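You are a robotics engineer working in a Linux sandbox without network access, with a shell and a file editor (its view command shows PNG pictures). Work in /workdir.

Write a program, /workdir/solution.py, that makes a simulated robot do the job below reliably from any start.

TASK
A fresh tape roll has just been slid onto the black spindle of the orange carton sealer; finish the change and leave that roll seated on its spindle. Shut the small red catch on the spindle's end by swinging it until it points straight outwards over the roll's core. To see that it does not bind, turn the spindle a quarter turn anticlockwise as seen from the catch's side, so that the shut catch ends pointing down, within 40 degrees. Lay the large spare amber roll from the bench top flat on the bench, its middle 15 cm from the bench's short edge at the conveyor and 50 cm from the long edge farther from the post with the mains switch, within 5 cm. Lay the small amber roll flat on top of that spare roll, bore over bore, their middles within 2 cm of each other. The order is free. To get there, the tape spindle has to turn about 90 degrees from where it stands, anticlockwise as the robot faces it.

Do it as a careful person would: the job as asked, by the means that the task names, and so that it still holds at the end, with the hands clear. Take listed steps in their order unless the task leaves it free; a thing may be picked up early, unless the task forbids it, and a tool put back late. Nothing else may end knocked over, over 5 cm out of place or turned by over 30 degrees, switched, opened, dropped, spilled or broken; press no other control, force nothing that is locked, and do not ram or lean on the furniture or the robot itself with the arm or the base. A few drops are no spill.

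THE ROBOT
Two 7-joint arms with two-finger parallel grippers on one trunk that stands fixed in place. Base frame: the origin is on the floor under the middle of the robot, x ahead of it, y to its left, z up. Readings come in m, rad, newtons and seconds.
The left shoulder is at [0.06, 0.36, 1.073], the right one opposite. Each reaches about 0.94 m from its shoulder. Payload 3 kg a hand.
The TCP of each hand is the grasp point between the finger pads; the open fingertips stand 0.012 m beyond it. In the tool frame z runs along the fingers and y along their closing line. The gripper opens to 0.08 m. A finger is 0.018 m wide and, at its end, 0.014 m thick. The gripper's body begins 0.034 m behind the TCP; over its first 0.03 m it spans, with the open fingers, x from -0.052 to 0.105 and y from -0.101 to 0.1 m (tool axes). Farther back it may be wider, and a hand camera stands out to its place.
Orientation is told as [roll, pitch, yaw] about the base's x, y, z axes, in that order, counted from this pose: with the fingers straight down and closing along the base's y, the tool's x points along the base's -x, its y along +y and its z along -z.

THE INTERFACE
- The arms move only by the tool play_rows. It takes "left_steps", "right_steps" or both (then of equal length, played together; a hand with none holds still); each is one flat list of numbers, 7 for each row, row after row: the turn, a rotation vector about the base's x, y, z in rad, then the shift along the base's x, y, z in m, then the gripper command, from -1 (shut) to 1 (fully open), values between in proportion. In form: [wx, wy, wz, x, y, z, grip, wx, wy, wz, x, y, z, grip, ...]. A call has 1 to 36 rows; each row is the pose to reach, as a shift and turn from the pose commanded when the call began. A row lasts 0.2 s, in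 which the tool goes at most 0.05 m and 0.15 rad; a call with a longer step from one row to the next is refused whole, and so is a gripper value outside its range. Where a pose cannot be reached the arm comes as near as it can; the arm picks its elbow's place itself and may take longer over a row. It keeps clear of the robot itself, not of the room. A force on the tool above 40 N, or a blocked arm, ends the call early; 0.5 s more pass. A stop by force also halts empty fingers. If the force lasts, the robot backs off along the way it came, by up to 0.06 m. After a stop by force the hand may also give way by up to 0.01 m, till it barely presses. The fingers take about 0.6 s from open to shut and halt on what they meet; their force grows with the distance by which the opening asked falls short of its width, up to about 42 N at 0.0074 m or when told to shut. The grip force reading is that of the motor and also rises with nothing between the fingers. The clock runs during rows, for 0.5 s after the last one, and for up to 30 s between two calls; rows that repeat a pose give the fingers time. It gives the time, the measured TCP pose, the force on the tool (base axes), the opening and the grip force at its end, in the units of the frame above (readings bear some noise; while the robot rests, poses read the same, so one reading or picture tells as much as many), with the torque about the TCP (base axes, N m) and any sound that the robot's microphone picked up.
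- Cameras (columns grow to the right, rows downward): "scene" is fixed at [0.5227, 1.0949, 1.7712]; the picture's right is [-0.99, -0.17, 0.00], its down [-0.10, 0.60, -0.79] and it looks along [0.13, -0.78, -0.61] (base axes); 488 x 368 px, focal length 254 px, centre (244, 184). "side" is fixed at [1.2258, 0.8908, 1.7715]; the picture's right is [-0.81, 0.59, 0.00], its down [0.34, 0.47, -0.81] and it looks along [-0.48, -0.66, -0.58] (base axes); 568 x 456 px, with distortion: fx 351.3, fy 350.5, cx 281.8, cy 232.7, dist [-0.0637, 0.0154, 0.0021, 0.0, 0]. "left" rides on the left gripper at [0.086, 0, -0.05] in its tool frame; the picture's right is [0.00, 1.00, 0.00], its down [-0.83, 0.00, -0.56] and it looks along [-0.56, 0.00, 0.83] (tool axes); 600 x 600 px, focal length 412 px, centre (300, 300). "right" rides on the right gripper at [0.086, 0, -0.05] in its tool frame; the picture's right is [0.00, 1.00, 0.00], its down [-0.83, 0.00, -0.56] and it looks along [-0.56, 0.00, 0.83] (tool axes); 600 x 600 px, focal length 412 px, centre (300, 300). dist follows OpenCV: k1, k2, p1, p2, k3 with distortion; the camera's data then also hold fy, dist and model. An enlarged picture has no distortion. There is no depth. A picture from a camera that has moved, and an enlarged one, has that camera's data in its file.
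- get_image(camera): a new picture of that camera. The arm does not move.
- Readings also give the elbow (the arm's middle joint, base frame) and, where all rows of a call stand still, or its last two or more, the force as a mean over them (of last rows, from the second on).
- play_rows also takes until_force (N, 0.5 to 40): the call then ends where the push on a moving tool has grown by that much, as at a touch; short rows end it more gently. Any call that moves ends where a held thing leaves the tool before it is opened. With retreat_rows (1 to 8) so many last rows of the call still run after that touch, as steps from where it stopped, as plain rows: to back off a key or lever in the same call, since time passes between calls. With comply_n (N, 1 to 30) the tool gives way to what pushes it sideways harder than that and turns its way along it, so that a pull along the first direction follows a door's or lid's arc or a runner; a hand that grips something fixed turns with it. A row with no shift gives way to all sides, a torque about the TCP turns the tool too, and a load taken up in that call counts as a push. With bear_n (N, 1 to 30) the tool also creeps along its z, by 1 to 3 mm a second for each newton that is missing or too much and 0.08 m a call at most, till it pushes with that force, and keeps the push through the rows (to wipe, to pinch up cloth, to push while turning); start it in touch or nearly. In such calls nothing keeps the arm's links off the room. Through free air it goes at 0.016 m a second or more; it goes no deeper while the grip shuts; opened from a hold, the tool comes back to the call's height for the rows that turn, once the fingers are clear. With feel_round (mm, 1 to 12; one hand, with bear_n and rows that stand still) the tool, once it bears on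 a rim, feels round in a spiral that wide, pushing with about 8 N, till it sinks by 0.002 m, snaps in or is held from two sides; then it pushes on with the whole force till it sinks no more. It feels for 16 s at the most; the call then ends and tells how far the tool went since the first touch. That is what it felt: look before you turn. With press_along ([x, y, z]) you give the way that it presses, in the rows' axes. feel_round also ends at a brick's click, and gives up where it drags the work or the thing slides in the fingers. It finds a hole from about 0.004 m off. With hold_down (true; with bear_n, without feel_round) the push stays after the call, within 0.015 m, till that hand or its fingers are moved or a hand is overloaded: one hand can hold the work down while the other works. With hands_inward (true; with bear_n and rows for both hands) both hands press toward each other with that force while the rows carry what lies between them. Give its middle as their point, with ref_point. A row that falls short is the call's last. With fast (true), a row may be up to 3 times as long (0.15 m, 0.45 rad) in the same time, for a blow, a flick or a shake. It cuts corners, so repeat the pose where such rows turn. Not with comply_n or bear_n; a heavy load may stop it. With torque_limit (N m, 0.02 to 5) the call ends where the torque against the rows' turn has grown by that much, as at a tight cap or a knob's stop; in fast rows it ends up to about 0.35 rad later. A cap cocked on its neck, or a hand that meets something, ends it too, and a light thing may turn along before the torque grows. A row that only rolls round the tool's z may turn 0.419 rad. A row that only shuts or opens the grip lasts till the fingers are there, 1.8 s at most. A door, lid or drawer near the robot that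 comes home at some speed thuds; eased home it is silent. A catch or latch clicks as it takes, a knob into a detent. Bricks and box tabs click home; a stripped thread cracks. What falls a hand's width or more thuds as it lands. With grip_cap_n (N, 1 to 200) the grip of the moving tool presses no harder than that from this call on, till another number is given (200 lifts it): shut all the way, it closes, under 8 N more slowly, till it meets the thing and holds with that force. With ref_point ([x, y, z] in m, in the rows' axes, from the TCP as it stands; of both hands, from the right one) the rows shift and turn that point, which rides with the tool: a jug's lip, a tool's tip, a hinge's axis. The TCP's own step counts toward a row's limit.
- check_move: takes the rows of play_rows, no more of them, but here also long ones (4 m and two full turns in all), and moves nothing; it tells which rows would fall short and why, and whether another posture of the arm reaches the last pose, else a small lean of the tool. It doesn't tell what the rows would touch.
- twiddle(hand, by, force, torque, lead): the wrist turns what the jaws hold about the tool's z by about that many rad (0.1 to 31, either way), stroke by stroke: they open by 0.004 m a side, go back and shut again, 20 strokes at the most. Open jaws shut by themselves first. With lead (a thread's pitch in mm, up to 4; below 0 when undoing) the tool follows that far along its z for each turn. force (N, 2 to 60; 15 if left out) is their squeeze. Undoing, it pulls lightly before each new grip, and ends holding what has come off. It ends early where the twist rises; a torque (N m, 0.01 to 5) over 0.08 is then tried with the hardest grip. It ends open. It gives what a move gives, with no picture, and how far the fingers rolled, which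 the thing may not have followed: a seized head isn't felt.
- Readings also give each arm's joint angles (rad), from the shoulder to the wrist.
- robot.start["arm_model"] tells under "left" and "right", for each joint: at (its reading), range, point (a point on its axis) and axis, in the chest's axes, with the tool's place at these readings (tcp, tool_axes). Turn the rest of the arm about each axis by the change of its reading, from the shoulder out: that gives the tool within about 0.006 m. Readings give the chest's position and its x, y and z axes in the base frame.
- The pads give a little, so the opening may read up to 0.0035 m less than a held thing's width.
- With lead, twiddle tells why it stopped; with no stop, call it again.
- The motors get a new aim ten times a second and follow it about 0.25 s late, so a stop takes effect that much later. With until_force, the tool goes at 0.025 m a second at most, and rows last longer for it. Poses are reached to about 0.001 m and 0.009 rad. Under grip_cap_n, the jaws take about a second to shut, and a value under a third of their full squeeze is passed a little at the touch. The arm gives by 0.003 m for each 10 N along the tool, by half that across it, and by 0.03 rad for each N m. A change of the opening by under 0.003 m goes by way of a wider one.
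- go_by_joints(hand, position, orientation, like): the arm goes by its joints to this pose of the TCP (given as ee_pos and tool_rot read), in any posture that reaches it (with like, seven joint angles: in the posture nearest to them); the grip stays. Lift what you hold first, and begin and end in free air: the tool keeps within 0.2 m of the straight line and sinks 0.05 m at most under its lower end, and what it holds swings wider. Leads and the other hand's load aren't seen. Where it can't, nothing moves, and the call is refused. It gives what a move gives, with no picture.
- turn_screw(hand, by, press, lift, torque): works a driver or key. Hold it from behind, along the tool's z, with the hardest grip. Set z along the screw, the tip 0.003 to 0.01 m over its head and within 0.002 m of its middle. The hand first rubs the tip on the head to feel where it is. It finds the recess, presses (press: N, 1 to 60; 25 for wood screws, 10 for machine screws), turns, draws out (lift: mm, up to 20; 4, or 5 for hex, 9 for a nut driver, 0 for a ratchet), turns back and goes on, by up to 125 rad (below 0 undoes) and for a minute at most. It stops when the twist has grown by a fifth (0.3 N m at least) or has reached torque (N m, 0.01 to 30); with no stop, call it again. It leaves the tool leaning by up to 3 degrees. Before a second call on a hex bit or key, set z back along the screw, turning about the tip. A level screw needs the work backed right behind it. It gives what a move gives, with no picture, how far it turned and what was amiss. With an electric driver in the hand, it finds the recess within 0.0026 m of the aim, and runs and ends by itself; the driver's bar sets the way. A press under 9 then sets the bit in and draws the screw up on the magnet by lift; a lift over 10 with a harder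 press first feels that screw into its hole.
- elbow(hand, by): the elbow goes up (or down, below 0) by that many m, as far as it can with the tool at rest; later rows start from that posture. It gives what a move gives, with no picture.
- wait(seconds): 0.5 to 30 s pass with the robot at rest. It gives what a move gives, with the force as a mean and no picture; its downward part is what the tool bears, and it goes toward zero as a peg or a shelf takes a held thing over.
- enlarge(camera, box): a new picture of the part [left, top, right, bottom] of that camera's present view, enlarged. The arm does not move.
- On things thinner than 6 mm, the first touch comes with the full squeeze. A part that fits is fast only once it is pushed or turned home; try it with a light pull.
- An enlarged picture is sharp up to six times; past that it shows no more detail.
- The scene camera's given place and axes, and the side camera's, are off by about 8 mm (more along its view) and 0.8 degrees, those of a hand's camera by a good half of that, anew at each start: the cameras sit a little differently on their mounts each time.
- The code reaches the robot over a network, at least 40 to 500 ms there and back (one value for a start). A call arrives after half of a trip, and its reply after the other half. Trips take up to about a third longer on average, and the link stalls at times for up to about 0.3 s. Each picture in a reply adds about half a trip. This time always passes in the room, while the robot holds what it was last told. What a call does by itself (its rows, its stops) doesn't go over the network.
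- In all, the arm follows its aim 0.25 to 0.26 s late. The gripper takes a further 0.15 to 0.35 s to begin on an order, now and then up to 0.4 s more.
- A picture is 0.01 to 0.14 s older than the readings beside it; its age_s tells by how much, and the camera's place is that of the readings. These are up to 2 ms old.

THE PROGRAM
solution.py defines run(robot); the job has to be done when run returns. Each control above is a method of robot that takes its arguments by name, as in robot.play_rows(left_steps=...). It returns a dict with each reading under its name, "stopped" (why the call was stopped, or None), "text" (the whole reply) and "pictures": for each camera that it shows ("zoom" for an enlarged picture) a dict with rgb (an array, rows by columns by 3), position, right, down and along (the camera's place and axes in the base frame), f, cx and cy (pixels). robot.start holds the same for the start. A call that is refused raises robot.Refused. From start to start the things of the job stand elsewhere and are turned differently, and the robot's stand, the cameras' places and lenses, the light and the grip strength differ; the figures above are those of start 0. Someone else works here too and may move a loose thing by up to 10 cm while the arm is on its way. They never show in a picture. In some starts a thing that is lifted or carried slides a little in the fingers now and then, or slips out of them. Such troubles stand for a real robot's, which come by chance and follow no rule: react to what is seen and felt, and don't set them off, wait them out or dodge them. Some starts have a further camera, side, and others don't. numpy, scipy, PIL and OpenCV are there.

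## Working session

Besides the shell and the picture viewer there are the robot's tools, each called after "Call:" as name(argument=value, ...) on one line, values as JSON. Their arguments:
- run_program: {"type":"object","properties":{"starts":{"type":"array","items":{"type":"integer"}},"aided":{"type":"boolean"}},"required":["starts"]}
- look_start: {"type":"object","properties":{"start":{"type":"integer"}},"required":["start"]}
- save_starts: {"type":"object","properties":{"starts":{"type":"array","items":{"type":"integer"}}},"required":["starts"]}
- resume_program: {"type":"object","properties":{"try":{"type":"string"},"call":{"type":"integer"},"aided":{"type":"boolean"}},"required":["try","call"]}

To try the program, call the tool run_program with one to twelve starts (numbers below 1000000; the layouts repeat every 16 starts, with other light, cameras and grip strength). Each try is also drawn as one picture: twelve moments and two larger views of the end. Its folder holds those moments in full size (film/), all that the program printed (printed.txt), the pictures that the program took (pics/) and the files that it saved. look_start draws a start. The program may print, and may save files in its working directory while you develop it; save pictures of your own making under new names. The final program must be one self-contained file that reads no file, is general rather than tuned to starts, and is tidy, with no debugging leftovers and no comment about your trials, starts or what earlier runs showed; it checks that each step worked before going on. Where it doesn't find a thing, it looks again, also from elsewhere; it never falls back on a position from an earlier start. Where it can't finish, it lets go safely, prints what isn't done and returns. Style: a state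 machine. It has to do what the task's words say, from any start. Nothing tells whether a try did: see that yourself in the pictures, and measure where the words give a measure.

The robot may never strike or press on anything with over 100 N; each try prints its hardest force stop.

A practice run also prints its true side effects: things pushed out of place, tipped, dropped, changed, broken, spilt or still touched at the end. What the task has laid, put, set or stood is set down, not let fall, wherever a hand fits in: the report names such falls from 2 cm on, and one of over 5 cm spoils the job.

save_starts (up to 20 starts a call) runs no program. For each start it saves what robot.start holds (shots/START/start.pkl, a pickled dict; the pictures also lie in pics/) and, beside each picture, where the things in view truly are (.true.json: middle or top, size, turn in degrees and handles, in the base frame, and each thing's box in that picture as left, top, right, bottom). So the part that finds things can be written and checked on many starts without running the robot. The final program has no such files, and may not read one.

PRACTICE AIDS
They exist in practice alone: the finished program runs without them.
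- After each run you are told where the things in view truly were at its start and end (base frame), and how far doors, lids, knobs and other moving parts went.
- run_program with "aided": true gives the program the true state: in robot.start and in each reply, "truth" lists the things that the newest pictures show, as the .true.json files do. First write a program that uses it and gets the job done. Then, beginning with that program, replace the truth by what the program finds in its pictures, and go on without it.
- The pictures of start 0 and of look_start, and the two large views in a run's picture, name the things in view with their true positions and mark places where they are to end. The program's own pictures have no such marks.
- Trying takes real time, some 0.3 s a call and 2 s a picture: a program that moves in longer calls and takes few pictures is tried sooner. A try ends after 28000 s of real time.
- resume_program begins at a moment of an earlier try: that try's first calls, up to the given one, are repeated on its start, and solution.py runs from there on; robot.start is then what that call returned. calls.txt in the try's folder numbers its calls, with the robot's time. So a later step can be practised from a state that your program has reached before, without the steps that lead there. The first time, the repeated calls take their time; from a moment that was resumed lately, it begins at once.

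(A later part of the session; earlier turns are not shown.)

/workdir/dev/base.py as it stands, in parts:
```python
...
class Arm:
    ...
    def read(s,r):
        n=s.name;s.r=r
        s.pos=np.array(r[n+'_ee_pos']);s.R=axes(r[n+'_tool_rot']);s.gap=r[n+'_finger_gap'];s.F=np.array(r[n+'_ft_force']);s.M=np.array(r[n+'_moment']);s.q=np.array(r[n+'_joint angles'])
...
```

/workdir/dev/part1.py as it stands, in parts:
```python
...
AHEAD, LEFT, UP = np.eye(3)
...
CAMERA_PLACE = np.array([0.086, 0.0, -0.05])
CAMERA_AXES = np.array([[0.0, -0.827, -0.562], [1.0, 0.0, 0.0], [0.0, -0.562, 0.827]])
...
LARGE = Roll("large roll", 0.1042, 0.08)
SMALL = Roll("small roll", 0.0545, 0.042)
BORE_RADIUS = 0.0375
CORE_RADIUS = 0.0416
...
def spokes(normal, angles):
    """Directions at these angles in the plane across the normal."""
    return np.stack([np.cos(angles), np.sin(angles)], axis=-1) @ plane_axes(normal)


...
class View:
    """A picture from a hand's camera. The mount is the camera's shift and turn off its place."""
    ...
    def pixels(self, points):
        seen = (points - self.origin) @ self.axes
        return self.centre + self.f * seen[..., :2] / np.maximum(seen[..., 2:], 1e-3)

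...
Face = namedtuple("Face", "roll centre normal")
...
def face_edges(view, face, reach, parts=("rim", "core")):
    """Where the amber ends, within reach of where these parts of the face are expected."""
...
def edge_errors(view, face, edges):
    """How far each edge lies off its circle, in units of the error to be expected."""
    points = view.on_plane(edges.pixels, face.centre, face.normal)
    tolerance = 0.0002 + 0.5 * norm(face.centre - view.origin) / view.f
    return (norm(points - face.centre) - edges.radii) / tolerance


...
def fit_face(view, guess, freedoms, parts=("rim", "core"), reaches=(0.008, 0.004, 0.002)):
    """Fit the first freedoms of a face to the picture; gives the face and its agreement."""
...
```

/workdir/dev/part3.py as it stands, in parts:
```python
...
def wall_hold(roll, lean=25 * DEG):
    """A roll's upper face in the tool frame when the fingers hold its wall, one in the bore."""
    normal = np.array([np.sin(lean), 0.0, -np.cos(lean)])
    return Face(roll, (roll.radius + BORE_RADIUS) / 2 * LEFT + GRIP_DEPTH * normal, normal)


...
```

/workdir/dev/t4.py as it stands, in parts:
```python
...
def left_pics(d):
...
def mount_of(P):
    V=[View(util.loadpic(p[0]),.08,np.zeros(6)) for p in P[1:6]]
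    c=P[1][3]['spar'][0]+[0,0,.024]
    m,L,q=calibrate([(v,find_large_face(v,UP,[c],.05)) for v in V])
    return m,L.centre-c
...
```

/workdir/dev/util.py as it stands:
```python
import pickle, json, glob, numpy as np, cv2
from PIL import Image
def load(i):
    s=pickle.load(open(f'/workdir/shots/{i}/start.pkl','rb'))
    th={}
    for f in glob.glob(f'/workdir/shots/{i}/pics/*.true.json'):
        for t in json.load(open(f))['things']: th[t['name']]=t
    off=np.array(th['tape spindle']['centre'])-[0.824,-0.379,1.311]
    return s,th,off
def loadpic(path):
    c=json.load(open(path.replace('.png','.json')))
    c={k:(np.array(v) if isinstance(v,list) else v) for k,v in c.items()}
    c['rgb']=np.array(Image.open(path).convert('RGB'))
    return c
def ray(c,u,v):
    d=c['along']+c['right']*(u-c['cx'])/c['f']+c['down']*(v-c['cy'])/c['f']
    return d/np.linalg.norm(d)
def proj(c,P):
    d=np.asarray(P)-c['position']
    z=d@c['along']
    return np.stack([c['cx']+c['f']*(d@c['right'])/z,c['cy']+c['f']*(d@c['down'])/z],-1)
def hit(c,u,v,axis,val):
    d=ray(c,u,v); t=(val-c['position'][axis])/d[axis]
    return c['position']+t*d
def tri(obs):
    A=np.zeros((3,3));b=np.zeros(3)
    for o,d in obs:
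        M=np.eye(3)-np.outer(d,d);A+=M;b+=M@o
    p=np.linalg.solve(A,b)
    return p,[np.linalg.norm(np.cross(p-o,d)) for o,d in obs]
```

```bash
cd /workdir/dev && cat part3.py debug.py show.sh t4.py
```

```text
# ------------------------------------------------------------------------- the job on the bench

def face_frame(normal, inward):
    side = unit(np.cross(inward, normal))
    return np.column_stack([side, np.cross(normal, side), normal])


def wall_hold(roll, lean=25 * DEG):
    """A roll's upper face in the tool frame when the fingers hold its wall, one in the bore."""
    normal = np.array([np.sin(lean), 0.0, -np.cos(lean)])
    return Face(roll, (roll.radius + BORE_RADIUS) / 2 * LEFT + GRIP_DEPTH * normal, normal)


def hand_pose(face, side, hold):
    """The pose of a hand that has this hold on the face, at the side that this angle names."""
    axes = face_frame(face.normal, -heading(side)) @ face_frame(hold.normal, LEFT).T
    return face.centre - axes @ hold.centre, axes


def viewing_axes(side, lean):
    return hand_pose(Face(LARGE, UP, UP), side, wall_hold(LARGE, lean))[1]


def crowding(room, wanted):
    """A cost that grows quickly as the room falls short of what is wanted."""
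    return (np.maximum(wanted - room, 0) / 0.005) ** 2


def apart(points, others):
    return norm((points - others)[..., :2])


def level_grid(middle, span, step):
    ticks = np.arange(-span, span + step / 2, step)
    return middle + np.array([(x, y, 0) for x in ticks for y in ticks])


class RollJob(StateMachine):
    """Lay the large spare roll at its place on the bench and the small roll on top of it."""

    LOOKOUTS = np.array([(0.42, 0.2, 0.23), (0.47, 0.1, 0.3), (0.37, 0.3, 0.3)])
    EASY_SIDE = 135 * DEG
    ABOVE_ALL = 0.22
    ABOVE_ROLL = 0.045
    LIFT = 0.02

    def __init__(self, arm):
        super().__init__(arm)
        self.bench = None
        self.faces = {}
        self.roll = self.side = self.hold = None
        self.way, self.target, self.stops = [], None, 0

    def lookouts(self):
        """Views of the whole work area, from one place after another."""
        for lookout in self.LOOKOUTS:
            self.arm.go(self.arm.shoulder + lookout, FINGERS_DOWN @ turn(-0.05 * LEFT))
            yield self.arm.look()

    def begin(self):
        """Find the large roll, at whatever height the bench has."""
        for view in self.lookouts():
            planes = view.origin + np.outer(np.arange(0.4, 0.8, 0.03), -UP) + 0.3 * AHEAD
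            face = find_large_face(view, UP, planes, 0.45)
            if face:
                self.faces[LARGE] = face
                return self.measure_roll
        raise Setback("the large roll is not in sight")

    def measure_roll(self):
        face = self.faces[LARGE]
        self.faces[LARGE] = self.arm.measure(face, [
            (face.centre + aside * LEFT, viewing_axes(side * DEG, lean * DEG), distance)
            for side, lean, distance, aside in ((300, 0, 0.36, 0.05), (250, 10, 0.45, 0.1),
                                                (200, 0, 0.36, 0.05), (115, 10, 0.3, 0.0),
                                                (135, 25, 0.38, 0.08))], 0.8)._replace(normal=UP)
        return self.measure_bench

    def measure_bench(self):
        for view in self.lookouts():
            self.bench = self.locate(view) and find_bench(view, list(self.faces.values()))
            if self.bench:
                return self.choose_move
        raise Setback("the rolls and the bench's edges are not seen well")

    def locate(self, view):
        """Note where both rolls lie; False if the view doesn't show that."""
        large = find_spare_roll(view, self.faces[LARGE].centre, 0.4)
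        small = large and find_small_roll(view, large, large.centre, 0.55)
        if small:
            self.faces = {LARGE: large, SMALL: small}
        return bool(small)

    def inspect(self):
        """Look where the rolls lie now."""
        large, small = self.faces[LARGE].centre, self.faces[SMALL].centre
        axes = viewing_axes(self.EASY_SIDE, 25 * DEG)
        for target, distance in (((large + small) / 2, 0.34 + apart(large, small) / 2),
                                 (large, 0.55)):
            if self.locate(self.arm.look_at(target, axes, distance)):
                return self.choose_move
        if any(self.locate(view) for view in self.lookouts()):
            return self.choose_move
        raise Setback("the rolls are not seen lying flat")

    def choose_move(self):
        large, small = self.faces[LARGE], self.faces[SMALL]
        goal = self.bench.goal
        stacked = small.centre[2] > large.centre[2] + ROLL_WIDTH / 4
        if apart(large.centre, goal) < 0.025:
            if stacked and apart(small.centre, large.centre) < 0.008:
                return None
            self.roll, self.target = SMALL, large.centre + ROLL_WIDTH * UP
        elif not stacked and self.way_round(large, goal, small):
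            self.roll, self.target = LARGE, goal
        else:
            self.roll, self.target = SMALL, self.parking_place()
        self.way = self.plan_way(stacked)
        self.side = self.best_side()
        return self.approach

    def other_face(self):
        return self.faces[SMALL if self.roll is LARGE else LARGE]

    def way_round(self, face, end, other):
        """Two legs to the end that keep off the edges, the clutter and the other roll, or None."""
        start, radius = face.centre, face.roll.radius
        corners = level_grid((start + end) / 2, 0.2, 0.02)
        shares = np.linspace(0, 1, 25)[:, None, None]
        ways = np.vstack([start + shares * (corners - start), corners + shares * (end - corners)])
        room = apart(ways, other.centre) - other.roll.radius - radius
        cost = (1 + crowding(room, 0.03) + crowding(self.bench.from_edges(ways) - radius, 0.025)
                + crowding(self.bench.from_clutter(ways), 0.17) / 10)
        best = (cost[1:] * norm(np.diff(ways, axis=0))).sum(axis=0).argmin()
        if room[:, best].min() < min(0.015, room[0, best] - 0.002):
            return None
        return [corners[best], end]

    def parking_place(self):
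        """A free place for the small roll, out of the large roll's way."""
        places = level_grid(self.bench.goal, 0.4, 0.02)
        lane = np.linspace(self.faces[LARGE].centre, self.bench.goal, 20)[:, None]
        axes = viewing_axes(self.EASY_SIDE, 25 * DEG)
        stretch = np.array([self.arm.stretch(place, axes) for place in places])
        cost = (apart(places, self.faces[SMALL].centre) + crowding(-stretch, -Arm.EASY_STRETCH)
                + crowding(apart(places, lane).min(axis=0) - LARGE.radius - SMALL.radius, 0.05)
                + crowding(self.bench.from_edges(places) - SMALL.radius, 0.05)
                + crowding(self.bench.from_clutter(places), 0.17))
        return places[cost.argmin()]

    def plan_way(self, stacked):
        """The points that the roll's face is carried through, each a little above its support."""
        face, other = self.faces[self.roll], self.other_face()
        on_top = np.append(self.target[:2], other.centre[2] + ROLL_WIDTH)
        if stacked:
            way = [on_top]
        elif self.target[2] < other.centre[2] + ROLL_WIDTH / 2:
            way = self.way_round(face, self.target, other) or [on_top]
        else:
            beside = LARGE.radius + SMALL.radius + 0.025
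            way = [on_top]
            if apart(face.centre, other.centre) > beside + 0.02:
                way.insert(0, other.centre + beside * unit(face.centre - other.centre))
        return [point + self.LIFT * UP for point in way]

    def best_side(self):
        """The side from which to take the roll: in reach, and with room for finger and hand."""
        face, other, hold = self.faces[self.roll], self.other_face(), wall_hold(self.roll)
        bearing = np.arctan2(*(face.centre - self.arm.shoulder)[1::-1])

        def cost(side):
            position, axes = hand_pose(face, side, hold)
            finger = position - (self.roll.opening / 2 + 0.007) * axes[:, 1]
            hand = position + HAND_OUTLINE @ axes.T
            beside_other = face.centre[2] < other.centre[2] + ROLL_WIDTH / 2
            return (abs(side - self.EASY_SIDE)
                    + crowding(-self.arm.stretch(position, axes), -Arm.EASY_STRETCH)
                    + crowding(self.bench.from_edges(finger), 0.025)
                    + crowding(apart(finger, other.centre) - other.roll.radius, 0.03) * beside_other
                    + crowding(self.bench.from_clutter(hand).min(), 0.05) / 4
                    + crowding(self.bench.from_short_edge(hand).min(), 0.0))

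        return min(bearing + np.arange(80, 361, 5) * DEG, key=cost)

    def see_roll(self, span):
        """Look for the chosen roll near where it was; gives how far off it is."""
        view, known = self.arm.look(), self.faces[self.roll]
        if self.roll is LARGE:
            face = find_spare_roll(view, known.centre, span)
        else:
            face = find_small_roll(view, self.faces[LARGE], known.centre, span)
        if not face:
            raise Setback(f"the {self.roll.name} is not where it was")
        self.faces[self.roll] = face
        return norm(face.centre - known.centre)

    def grip_pose(self, height=0.0):
        position, axes = hand_pose(self.faces[self.roll], self.side, wall_hold(self.roll))
        return position + height * self.faces[self.roll].normal, axes

    def approach(self):
        """Come down over the roll, looking again on the way in case it has been moved."""
        self.arm.opening = self.roll.opening
        for height, guard in ((self.ABOVE_ALL, None), (self.ABOVE_ROLL, 8)):
            self.arm.go(*self.grip_pose(height), guard)
            if self.see_roll(0.15) > 0.012:
                self.let_go()
                return self.inspect
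        return self.grip

    def grip(self):
        self.arm.go(*self.grip_pose(0.032), guard=5)
        self.arm.go(*self.grip_pose(), guard=5)
        if self.see_roll(0.03) > 0.006:
            raise Setback(f"the {self.roll.name} is not between the fingers")
        self.arm.shut_fingers(200)
        self.hold, self.stops = wall_hold(self.roll), 0
        return self.carry

    def holding(self):
        return bool(self.hold) and abs(self.arm.gap - self.roll.radius + BORE_RADIUS) < 0.007

    def see_hold(self):
        """See how the roll sits in the fingers now; gives the view and the roll's face."""
        arm = self.arm
        if not self.holding():
            raise Setback(f"the {self.roll.name} is not in the fingers")
        view = arm.look()
        face = Face(self.roll, arm.position + arm.axes @ self.hold.centre,
                    arm.axes @ self.hold.normal)
        face, quality = fit_face(view, face, 5, reaches=(0.006, 0.003, 0.002))
        if quality < 0.45:
            raise Setback(f"the {self.roll.name} has shifted in the fingers")
        self.hold = Face(self.roll, (face.centre - arm.position) @ arm.axes, face.normal @ arm.axes)
        self.faces[self.roll] = face
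        return view, face

    def carry(self):
        """One step of the way: level the roll at the next point's height, or travel there."""
        view, face = self.see_hold()
        if not self.way:
            return self.set_down if self.over_target(view, face) else self.carry
        point, start_side = self.way[0], self.side
        travel = abs(point[2] - face.centre[2]) < 0.006 and face.normal[2] > np.cos(5 * DEG)
        shift = (point - face.centre) * (1 if travel else UP)
        swing = (self.EASY_SIDE - start_side) * travel

        def path(share):
            normal = unit(face.normal + share * (UP - face.normal))
            return hand_pose(Face(self.roll, face.centre + share * shift, normal),
                             start_side + share * swing, self.hold)

        arrived = self.arm.follow(path, norm(shift) + abs(swing) * norm(self.hold.centre),
                                  abs(swing) + norm(UP - face.normal), 10 if travel else 25)
        self.side += wrap(np.arctan2(*-self.arm.axes[1::-1, 1]) - self.side)
        self.stops += not arrived
        if self.stops > 3:
            raise Setback(f"the {self.roll.name} keeps meeting something")
        if arrived and travel:
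            self.way.pop(0)
        return self.carry

    def over_target(self, view, face):
        """Whether the roll hangs over where it is to lie; if not, the way leads on to there."""
        if self.target[2] > self.faces[LARGE].centre[2] + ROLL_WIDTH / 2:
            large = find_spare_roll(view, self.faces[LARGE].centre, 0.12)
            if not large:
                raise Setback("the large roll is not under the small one")
            self.faces[LARGE], self.target = large, large.centre + ROLL_WIDTH * UP
        if apart(face.centre, self.target) > 0.004 or face.normal[2] < np.cos(5 * DEG):
            self.way = [np.append(self.target[:2], self.target[2] + self.LIFT)]
        return not self.way

    def set_down(self):
        self.let_go()
        self.faces[self.roll] = Face(self.roll, self.target, UP)
        return self.inspect

    def let_go(self):
        """Set down what is held, open the fingers and rise clear of the things on the bench."""
        arm = self.arm
        if self.holding():
            weight = max(-arm.force[2], 0)
            if not arm.move(arm.position - 0.1 * UP, guard=float(4 + 0.3 * weight)):
                arm.move(arm.position - (0.0005 + 0.0003 * max(-arm.force[2], 0)) * UP)
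            arm.set_fingers(self.roll.opening)
        self.hold = None
        if self.bench:
            rise = self.bench.goal[2] + self.ABOVE_ALL - 0.02 - arm.position[2]
            if rise > 0.06:
                arm.go(arm.position + 0.05 * UP, guard=15)
                arm.go(arm.position + (rise - 0.05) * UP)
        arm.opening = FULL_GAP

    def recover(self):
        self.let_go()
        return self.inspect if self.bench else self.begin


def run(robot):
    left, right = Arm(robot, "left"), Arm(robot, "right")
    try:
        for arm, outward in ((right, -0.02), (left, 0.09)):
            arm.go(arm.position + (arm.shoulder[1] + outward - arm.position[1]) * LEFT)
    except (Setback, robot.Refused) as setback:
        print(f"Nothing is done, as the hands do not get clear of the post: {setback}")
        return
    if not SpindleJob(right).run():
        print("Not done: shutting the catch and turning the spindle until the catch points down.")
    if not RollJob(left).run():
        print("Not done: laying the large spare roll at its place with the small roll on top.")


# ---- development wrapper
_run = run
def run(robot):
    import pickle, traceback
    np.set_printoptions(precision=4, suppress=True, linewidth=220)
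    log = open('log.txt', 'w')
    def say(*a):
        print(*a, file=log); log.flush()
    T = {}
    gi = robot.get_image
    class Proxy:
        def __getattr__(s, n): return getattr(robot, n)
        def get_image(s, **k):
            r = gi(**k)
            T.update({t['name']: t for t in r.get('truth', [])})
            if k['camera'] == 'left':
                say('      pic', [(t['name'][:5], t['centre'], t['tilt']) for t in r.get('truth', []) if t['name'] in ('spare machine tape roll', 'hand tape roll')])
            return r
        def play_rows(s, **k):
            r = robot.play_rows(**k); h = 'left' if 'left_steps' in k else 'right'
            heard = [l for l in r['text'].split('\n') if l.startswith('heard')]
            say('      %s %.1f' % (h[0], r['time_s']), len(k[h + '_steps']) // 7, {a: b for a, b in k.items() if 'steps' not in a}, r[h + '_ee_pos'], 'F', r[h + '_ft_force'], 'M', r[h + '_moment'], 'gap', r[h + '_finger_gap'], 'q7', r[h + '_joint angles'][6], (r['stopped'] or '')[:110], heard or '')
            return r
    def wrapstate(cls, name):
        f = getattr(cls, name)
        def g(self):
            say(name)
            try:
                return f(self)
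            except Setback as e:
                say('   SETBACK', e); raise
            finally:
                if cls is RollJob:
                    say('   =', [(r.name[:5], (v.centre - 0.024 * v.normal).round(4).tolist(), round(float(np.degrees(np.arccos(min(1, v.normal[2])))), 1)) for r, v in self.faces.items()], 'side', self.side and round(self.side / DEG), 'hold', self.hold and ((self.hold.centre - wall_hold(self.roll).centre) * 1000).round(1), [w.round(3).tolist() for w in self.way] if name == 'choose_move' else '')
                elif name == 'inspect' and self.spindle:
                    say('   =', self.face.centre, self.spindle.angle / DEG, self.spindle.opening / DEG)
        g.__name__ = name
        setattr(cls, name, g)
    for n in 'begin measure_roll measure_bench inspect choose_move approach grip carry set_down recover'.split(): wrapstate(RollJob, n)
    for n in 'begin find_roll measure_roll inspect shut_catch turn_spindle recover'.split(): wrapstate(SpindleJob, n)
    if SKIP_SPINDLE: SpindleJob.run = lambda self: True
    _run(Proxy())
#!/bin/bash
# show.sh DIR FROM TO : compact log
sed -e "s/{'until_force': \([0-9.]*\)}/uf\1/; s/{'grip_cap_n': \([0-9]*\)}/cap\1/; s/{}//; s/stopped in row/stop/; s/(left hand): the force on the tool changed by as much as was asked.*/touch/; s/[][(),']//g; s/  */ /g" $1/log.txt | sed -n "${2:-1},${3:-9999}p" | cut -c1-${W:-170}
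exec(open('part1.py').read()+open('part1b.py').read())
import util,glob,sys
np.set_printoptions(precision=4,suppress=True,linewidth=200)
def left_pics(d):
    F=sorted(glob.glob(d+'/pics/*_left.png'))[1:]
    L=[l for l in open(d+'/log.txt')]
    out=[];gap=.08;state=''
    for l in L:
        if not l.startswith(' '): state=l.strip()
        if l.strip().startswith('l '): gap=float(l.split('gap ')[1].split()[0])
        if l.strip().startswith('pic'): out.append((F[len(out)],state,gap,{n[:4]:(np.array(c),t) for n,c,t in eval(l.strip()[4:])}))
    return out
def mount_of(P):
    V=[View(util.loadpic(p[0]),.08,np.zeros(6)) for p in P[1:6]]
    c=P[1][3]['spar'][0]+[0,0,.024]
    m,L,q=calibrate([(v,find_large_face(v,UP,[c],.05)) for v in V])
    return m,L.centre-c
if __name__=='__main__':
    P=left_pics(sys.argv[1]);m,off=mount_of(P);ims=[]
    for f,state,gap,T in P:
        if state!='carry':continue
        roll=LARGE if gap>.05 else SMALL;c,t=T['spar' if gap>.05 else 'hand']
        v=View(util.loadpic(f),gap,m);g=Face(roll,c+off+[0,0,.024],UP)
        h,q=fit_face(v,g,5,reaches=(.006,.003,.002));e=face_edges(v,h,.002)
        print(f[-12:],roll.name,len(e.radii),e.expected,round(q,2),((h.centre-g.centre)*1e3).round(1),(h.normal[:2]*57.3).round(1),t)
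        if roll is SMALL and len(ims)<3:
            im=v.rgb.astype(np.uint8).copy()
            for p,r in zip(e.pixels,edge_errors(v,h,e)): cv2.circle(im,tuple(p.astype(int).tolist()),2,(0,0,255) if abs(r)<2.5 else (255,0,0),-1)
            im[v.clear==0]//=2;ims.append(im)
    cv2.imwrite('/workdir/pics/a.png',np.hstack(ims)[...,::-1])
```

```bash
cd /workdir/dev && ls ../runs ../runs/013* | head -60; cat util.py mont.py
```

```text
../runs:
002_start0
003_start0
004_start0
005_start1
007_start0
007_start6
008_start0
009_start16
009_start18
009_start19
009_start21
009_start22
009_start23
009_start24
009_start26
009_start28
009_start29
009_start30
009_start31
010_start1
011_start1
012_start1
013_start10
013_start14
013_start15
013_start2
013_start6
013_start8

../runs/013_start10:
calls.txt
film
film.png
log.txt
pics
printed.txt
solution.py

../runs/013_start14:
calls.txt
film
film.png
log.txt
pics
printed.txt
solution.py

../runs/013_start15:
calls.txt
film
film.png
log.txt
pics
printed.txt
solution.py

../runs/013_start2:
calls.txt
film
import pickle, json, glob, numpy as np, cv2
from PIL import Image
def load(i):
    s=pickle.load(open(f'/workdir/shots/{i}/start.pkl','rb'))
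    th={}
    for f in glob.glob(f'/workdir/shots/{i}/pics/*.true.json'):
        for t in json.load(open(f))['things']: th[t['name']]=t
    off=np.array(th['tape spindle']['centre'])-[0.824,-0.379,1.311]
    return s,th,off
def loadpic(path):
    c=json.load(open(path.replace('.png','.json')))
    c={k:(np.array(v) if isinstance(v,list) else v) for k,v in c.items()}
    c['rgb']=np.array(Image.open(path).convert('RGB'))
    return c
def ray(c,u,v):
    d=c['along']+c['right']*(u-c['cx'])/c['f']+c['down']*(v-c['cy'])/c['f']
    return d/np.linalg.norm(d)
def proj(c,P):
    d=np.asarray(P)-c['position']
    z=d@c['along']
    return np.stack([c['cx']+c['f']*(d@c['right'])/z,c['cy']+c['f']*(d@c['down'])/z],-1)
def hit(c,u,v,axis,val):
    d=ray(c,u,v); t=(val-c['position'][axis])/d[axis]
    return c['position']+t*d
def tri(obs):
    A=np.zeros((3,3));b=np.zeros(3)
    for o,d in obs:
        M=np.eye(3)-np.outer(d,d);A+=M;b+=M@o
    p=np.linalg.solve(A,b)
    return p,[np.linalg.norm(np.cross(p-o,d)) for o,d in obs]
import sys,glob
from PIL import Image, ImageDraw
def mont(files,out,cols=3,size=600):
    rows=(len(files)+cols-1)//cols
    M=Image.new('RGB',(cols*size,rows*size))
    for i,f in enumerate(files):
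        im=Image.open(f).convert('RGB');k=size/max(im.size);im=im.resize((int(im.width*k),int(im.height*k)),Image.LANCZOS)
        ImageDraw.Draw(im).text((3,3),'/'.join(f.split('/')[-3:]),fill=(0,255,0))
        M.paste(im,((i%cols)*size,(i//cols)*size))
    M.save(out)
if __name__=='__main__':
    mont(sys.argv[3:],'/workdir/pics/a.png',int(sys.argv[1]),int(sys.argv[2]))
```

```bash
cd /workdir/dev && cat > t5.py <<'EOF'
exec(open('t4.py').read().split("if __name__")[0])
P=left_pics(sys.argv[1]);m,off=mount_of(P);ims=[]
sel=[p for p in P if p[1]=='carry']
L=[p for p in sel if p[2]>.05];S=[p for p in sel if p[2]<.05]
for f,state,gap,T in [L[0],L[-1],S[0],S[-1]]:
    roll=LARGE if gap>.05 else SMALL;c,t=T['spar' if gap>.05 else 'hand']
    v=View(util.loadpic(f),gap,m);g=Face(roll,c+off+[0,0,.024],UP)
    h,q=fit_face(v,g,5,reaches=(.006,.003,.002));e=face_edges(v,h,.002)
    im=v.rgb.astype(np.uint8).copy()
    for p,r in zip(e.pixels,edge_errors(v,h,e)): cv2.circle(im,tuple(p.astype(int).tolist()),2,(0,0,255) if abs(r)<2.5 else (255,0,0),-1)
    cont,_=cv2.findContours((v.clear==0).astype(np.uint8),cv2.RETR_LIST,cv2.CHAIN_APPROX_NONE)
    cv2.drawContours(im,cont,-1,(0,255,0),1);ims.append(im)
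cv2.imwrite('/workdir/pics/a.png',np.vstack([np.hstack(ims[:2]),np.hstack(ims[2:])])[...,::-1])
EOF
python3 t5.py ../runs/013_start15
```

```text
(no output)
```

View /workdir/pics/a.png

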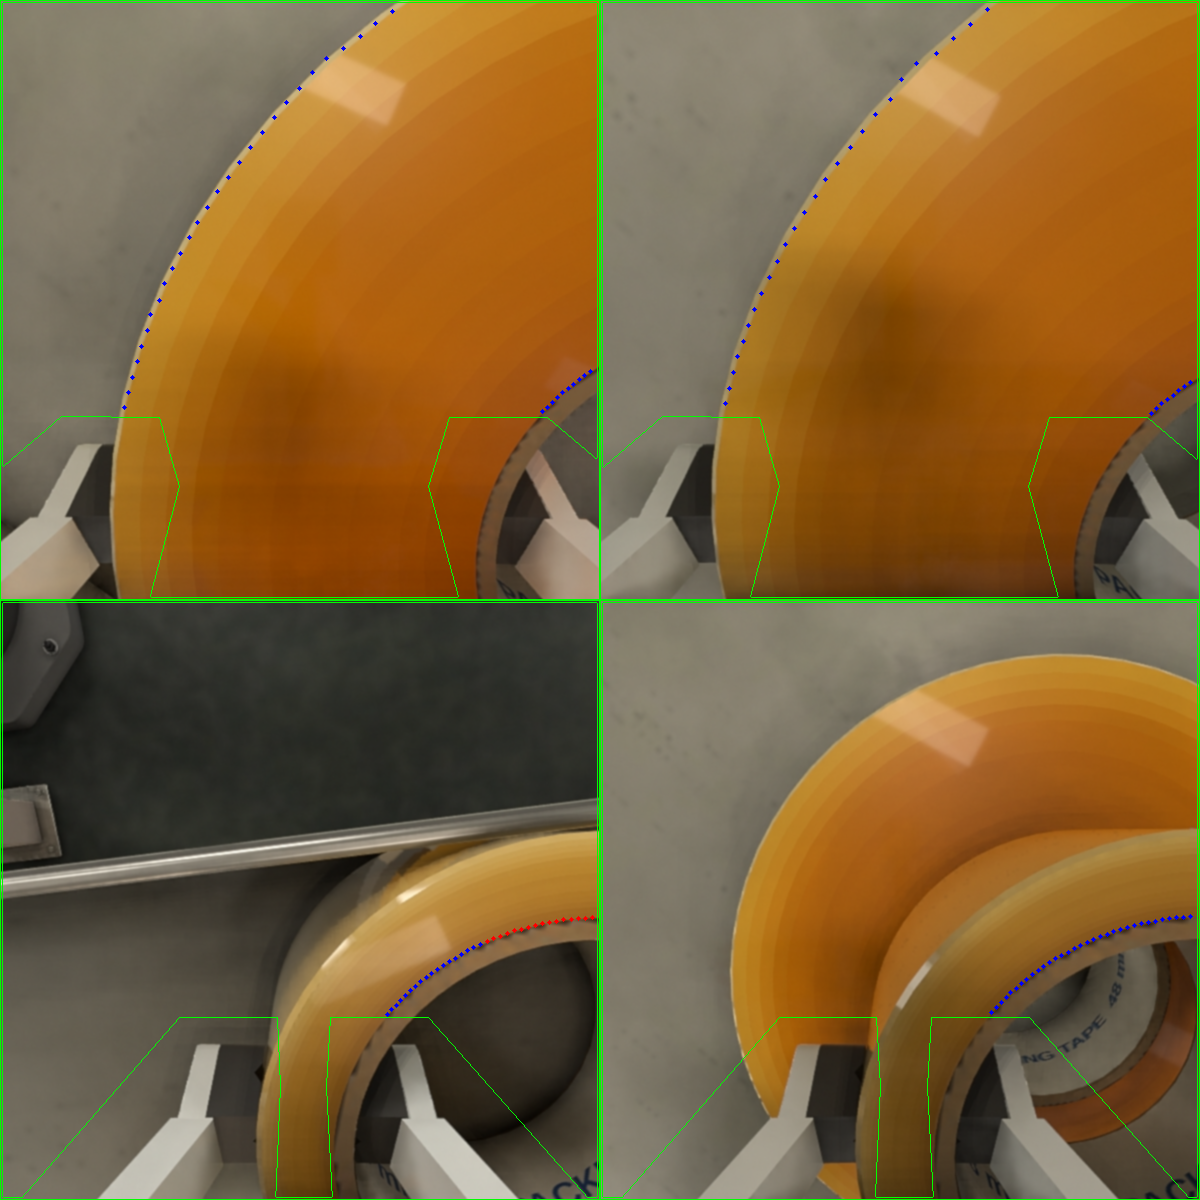

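```bash
cd /workdir/dev && cat > t6.py <<'EOF'
exec(open('t4.py').read().split("if __name__")[0])
exec(open('part3.py').read().split("class RollJob")[0])
import json
for d in sys.argv[1:]:
  P=left_pics(d);m,off=mount_of(P);ims=[];prev={}
  print(d,(off*1e3).round(1))
  for f,state,gap,T in P:
    if state!='carry': prev={};continue
    roll=LARGE if gap>.05 else SMALL;c,t=T['spar' if gap>.05 else 'hand']
    v=View(util.loadpic(f),gap,m)
    axes=v.given_axes@CAMERA_AXES.T;pos=v.given_origin-axes@CAMERA_PLACE
    out=''
    for mode in (0,1):
        if mode: v.clear[3:-3,3:-3]=1
        hold=prev.get(mode,wall_hold(roll))
        g=Face(roll,pos+axes@hold.centre,axes@hold.normal)
        h,q=fit_face(v,g,5,reaches=(.006,.003,.002));e=face_edges(v,h,.002)
        prev[mode]=Face(roll,(h.centre-pos)@axes,h.normal@axes)
        n=prev[mode].normal
        out+=' | %3d/%3d q%.2f err %-17s tilt %4.1f nx %5.1f ny %5.1f'%(len(e.radii),e.expected,q,((h.centre-.024*h.normal-c-off)*1e3).round(1),np.degrees(np.arccos(min(1,h.normal[2]))),np.degrees(np.arcsin(n[0]))-25,np.degrees(n[1]))
    print(f[-12:-9],roll.name[0],'t%4.1f'%t,out)
EOF
python3 t6.py ../runs/013_start15 ../runs/013_start2 ../runs/012_start1
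```

```text
../runs/013_start15 [-1.6  0.5  0.3]
090 l t 0.0  |  38/ 38 q1.00 err [ 1.3 -0.4  0.5]  tilt  0.3 nx   0.0 ny  -0.0 |  83/ 83 q1.00 err [ 1.2 -0.3  0. ]  tilt  0.2 nx  -0.1 ny   0.4
092 l t 4.0  |  33/ 33 q1.00 err [ 3.3  2.7 -5. ]  tilt 10.6 nx  -9.2 ny   5.0 |  84/ 84 q1.00 err [ 2.2  1.1 -2.3]  tilt  6.7 nx  -5.8 ny   3.1
094 l t 7.0  |  34/ 34 q1.00 err [ 1.3  0.8 -2.7]  tilt  4.3 nx  -6.5 ny   2.6 |  84/ 84 q1.00 err [ 0.9  0.4 -1.2]  tilt  6.0 nx  -4.8 ny   1.9
097 l t 4.0  |  33/ 33 q1.00 err [ 1.1  2.5 -6.1]  tilt  3.5 nx  -8.6 ny   6.0 |  83/ 83 q1.00 err [ 2.   1.4 -3.1]  tilt  0.4 nx  -6.3 ny   3.2
101 l t 7.0  |  35/ 35 q1.00 err [ 1.7  0.6 -2.2]  tilt  5.5 nx  -5.4 ny   2.0 |  83/ 83 q1.00 err [ 1.5  0.4 -1.5]  tilt  6.3 nx  -4.6 ny   1.6
102 l t 7.0  |  35/ 35 q1.00 err [ 1.6  0.7 -1.6]  tilt  6.1 nx  -4.9 ny   1.5 |  83/ 83 q1.00 err [ 1.4  0.6 -1.3]  tilt  6.5 nx  -4.5 ny   1.5
104 l t 1.0  |  34/ 34 q1.00 err [ 1.1  0.5 -1.2]  tilt  0.1 nx  -4.9 ny   1.5 |  82/ 82 q1.00 err [ 1.   0.4 -0.9]  tilt  0.5 nx  -4.5 ny   1.4
106 l t 1.0  |  34/ 34 q1.00 err [ 0.8  0.7 -1.1]  tilt  0.2 nx  -4.9 ny   1.5 |  83/ 83 q1.00 err [ 0.6  0.6 -0.7]  tilt  0.6 nx  -4.4 ny   1.4
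128 s t 1.0  |  28/ 30 q0.00 err [1.7 0.2 1.4]     tilt  1.1 nx  -0.0 ny  -0.0 |  82/ 82 q1.00 err [-2.5  3.2  6.8]  tilt  6.0 nx  -0.1 ny  -5.8
152 s t 0.0  |  33/ 34 q0.97 err [-0.5  1.5  5.2]  tilt  4.3 nx   2.0 ny  -3.0 |  79/ 79 q0.77 err [-2.7  3.2  8.9]  tilt  7.1 nx   0.4 ny  -6.6
154 s t 1.0  |  33/ 40 q1.00 err [0.4 0.  6. ]     tilt  5.0 nx   3.8 ny  -2.2 |  79/ 79 q1.00 err [-2.4  2.7  9. ]  tilt  7.2 nx   0.4 ny  -7.3
159 s t 1.0  |  35/ 42 q0.83 err [-0.4 -0.6  6.7]  tilt  5.1 nx   4.9 ny  -1.3 |  80/ 80 q1.00 err [ 3.9 -0.8  7.5]  tilt  6.5 nx   0.6 ny  -6.4
161 s t 1.0  |  37/ 46 q0.82 err [-1.1 -0.3  7.5]  tilt  5.6 nx   5.6 ny  -0.6 |  81/ 81 q1.00 err [ 4.1 -0.6  8.7]  tilt  7.2 nx   0.5 ny  -7.1
164 s t 1.0  |  32/ 45 q0.71 err [-1.3 -0.6  7.2]  tilt  5.4 nx   5.7 ny  -0.4 |  78/ 81 q0.88 err [ 4.1 -1.3 10.1]  tilt  8.9 nx   1.4 ny  -8.4
../runs/013_start2 [ 0.3  1.5 -0.2]
087 l t 0.0  |  47/ 47 q1.00 err [-0.4  0.6 -2.3]  tilt  2.8 nx  -1.6 ny   2.6 | 101/101 q1.00 err [ 0.  -0.1  0.6]  tilt  0.1 nx   0.0 ny   0.3
089 l t 2.0  |  47/ 47 q1.00 err [-0.9  1.  -1.9]  tilt  1.2 nx  -2.6 ny   2.4 | 101/101 q1.00 err [-0.6  0.6  0.2]  tilt  1.9 nx  -1.4 ny   0.6
091 l t 2.0  |  44/ 44 q1.00 err [-1.   2.  -5.7]  tilt  5.0 nx  -6.4 ny   5.9 | 101/101 q1.00 err [-0.6  0.3 -0.3]  tilt  0.9 nx  -2.4 ny   1.6
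093 l t 7.0  |  45/ 45 q1.00 err [-1.2  1.2 -5.8]  tilt  0.8 nx  -5.9 ny   5.8 | 101/101 q1.00 err [-0.4  0.3 -0.7]  tilt  6.1 nx  -2.5 ny   1.6
097 l t 7.0  |  45/ 45 q1.00 err [-0.2  0.2 -1.6]  tilt  4.5 nx  -3.5 ny   2.2 | 102/102 q1.00 err [-0.4 -0.1  0.3]  tilt  6.4 nx  -1.9 ny   1.0
118 s t 0.0  |  61/ 61 q1.00 err [ 0.6 -0.5  3.2]  tilt  3.4 nx   1.1 ny  -3.4 | 102/102 q1.00 err [0.2 0.7 1.6]     tilt  0.9 nx  -0.3 ny  -0.8
120 s t 4.0  |  61/ 61 q1.00 err [ 1.  -1.5  4.1]  tilt  0.8 nx   1.7 ny  -4.0 | 101/101 q1.00 err [0.4 0.1 1.9]     tilt  2.8 nx  -0.1 ny  -1.0
124 s t 4.0  |  61/ 61 q1.00 err [ 1.1 -0.9  3.5]  tilt  0.2 nx   1.7 ny  -4.0 | 101/101 q1.00 err [0.6 0.8 1.1]     tilt  3.8 nx  -0.4 ny  -0.7
126 s t 4.0  |  60/ 61 q0.98 err [ 0.8 -1.4  3.4]  tilt  0.1 nx   1.6 ny  -3.9 | 100/101 q0.99 err [0.3 0.4 1. ]     tilt  3.9 nx  -0.5 ny  -0.6
130 s t 4.0  |  57/ 61 q0.93 err [-0.6 -0.5  0.9]  tilt  3.1 nx   0.9 ny  -0.8 |  90/102 q0.88 err [-1.   0.4  0. ]  tilt  4.9 nx   0.1 ny   0.8
../runs/012_start1 [-1.7 -1.  -0.2]
035 l t 0.0  |  42/ 42 q0.98 err [ 0.6  0.6 -0.4]  tilt  0.7 nx  -0.9 ny   0.4 |  89/ 89 q0.98 err [ 0.5  0.7 -0.5]  tilt  0.8 nx  -0.9 ny   0.5
037 l t 0.0  |  41/ 41 q0.98 err [ 0.7  0.3 -0.2]  tilt  0.4 nx  -1.0 ny   0.4 |  88/ 88 q0.99 err [ 0.6  0.4 -0.2]  tilt  0.5 nx  -1.0 ny   0.5
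040 l t 1.0  |  41/ 41 q0.95 err [ 0.9 -0.3  0. ]  tilt  0.7 nx  -0.9 ny   0.2 |  88/ 88 q0.98 err [ 0.9 -0.2 -0.2]  tilt  0.4 nx  -1.0 ny   0.4
044 l t 2.0  |  48/ 48 q0.96 err [ 1.1  0.2 -0.2]  tilt  2.8 nx  -2.5 ny   2.6 |  98/ 98 q0.98 err [ 1.1  0.2 -0.1]  tilt  2.7 nx  -2.6 ny   2.4
046 l t 0.0  |  52/ 52 q1.00 err [-0.1  0.1 -1.1]  tilt  2.3 nx  -4.1 ny   3.3 | 106/106 q1.00 err [ 0.2 -0.5  0.3]  tilt  0.7 nx  -3.1 ny   2.0
049 l t 3.0  |  54/ 54 q1.00 err [ 0.9  0.2 -1.4]  tilt  1.7 nx  -3.7 ny   2.8 | 107/107 q1.00 err [ 1.1  0.  -0.8]  tilt  2.4 nx  -3.3 ny   2.2
072 s t 0.0  |  34/ 35 q0.97 err [0.  0.4 0.7]     tilt  0.9 nx  -0.3 ny   0.8 |  75/ 76 q0.99 err [ 3.2 -0.6  8.6]  tilt  7.0 nx   1.5 ny  -6.8
074 s t 1.0  |  33/ 34 q0.97 err [0.4 0.6 1. ]     tilt  0.4 nx  -0.4 ny   0.8 |  76/ 77 q0.96 err [ 3.8 -0.7 10.5]  tilt  9.1 nx   2.3 ny  -8.2
077 s t 1.0  |  33/ 33 q1.00 err [-0.3  0.7  0. ]  tilt  0.4 nx  -0.2 ny   0.9 |  76/ 76 q1.00 err [ 3.3 -0.5 10. ]  tilt  9.9 nx   2.3 ny  -8.5
079 s t 1.0  |  33/ 33 q1.00 err [-0.1  0.6  1. ]  tilt  0.5 nx  -0.2 ny   0.9 |  77/ 77 q1.00 err [ 3.9 -0.3 10.9]  tilt  9.6 nx   1.5 ny  -8.6
083 s t 1.0  |  35/ 35 q1.00 err [0.4 1.  0.4]     tilt  0.3 nx  -0.2 ny   1.0 |  72/ 77 q0.92 err [ 3.3 -0.8 10.3]  tilt  9.9 nx   3.4 ny  -8.2
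```

```bash
cd /workdir/dev && cat > t7.py <<'EOF'
exec(open('t4.py').read().split("if __name__")[0])
exec(open('part3.py').read().split("class RollJob")[0])
ims=[]
for d,k in (('../runs/013_start15',0),('../runs/013_start15',3),('../runs/012_start1',1),('../runs/013_start2',1)):
    P=left_pics(d);m,off=mount_of(P)
    f,state,gap,T=[p for p in P if p[1]=='carry' and p[2]<.05][k]
    v=View(util.loadpic(f),gap,m);v.clear[3:-3,3:-3]=1
    axes=v.given_axes@CAMERA_AXES.T;pos=v.given_origin-axes@CAMERA_PLACE
    hold=wall_hold(SMALL);g=Face(SMALL,pos+axes@hold.centre,axes@hold.normal)
    h,q=fit_face(v,g,5,reaches=(.006,.003,.002));e=face_edges(v,h,.002)
    im=v.rgb.astype(np.uint8).copy()
    for p,r in zip(e.pixels,edge_errors(v,h,e)): cv2.circle(im,tuple(p.astype(int).tolist()),1,(0,0,255) if abs(r)<2.5 else (255,0,0),-1)
    for R in (BORE_RADIUS,CORE_RADIUS,SMALL.radius):
      for p in v.pixels(g.centre+R*spokes(g.normal,np.arange(0,6.28,.1))): cv2.circle(im,tuple(p.astype(int).tolist()),1,(0,255,0),-1)
    ims.append(cv2.resize(im[200:,200:],None,fx=1.5,fy=1.5))
cv2.imwrite('/workdir/pics/a.png',np.vstack([np.hstack(ims[:2]),np.hstack(ims[2:])])[...,::-1])
EOF
python3 t7.py
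```

```text
(no output)
```

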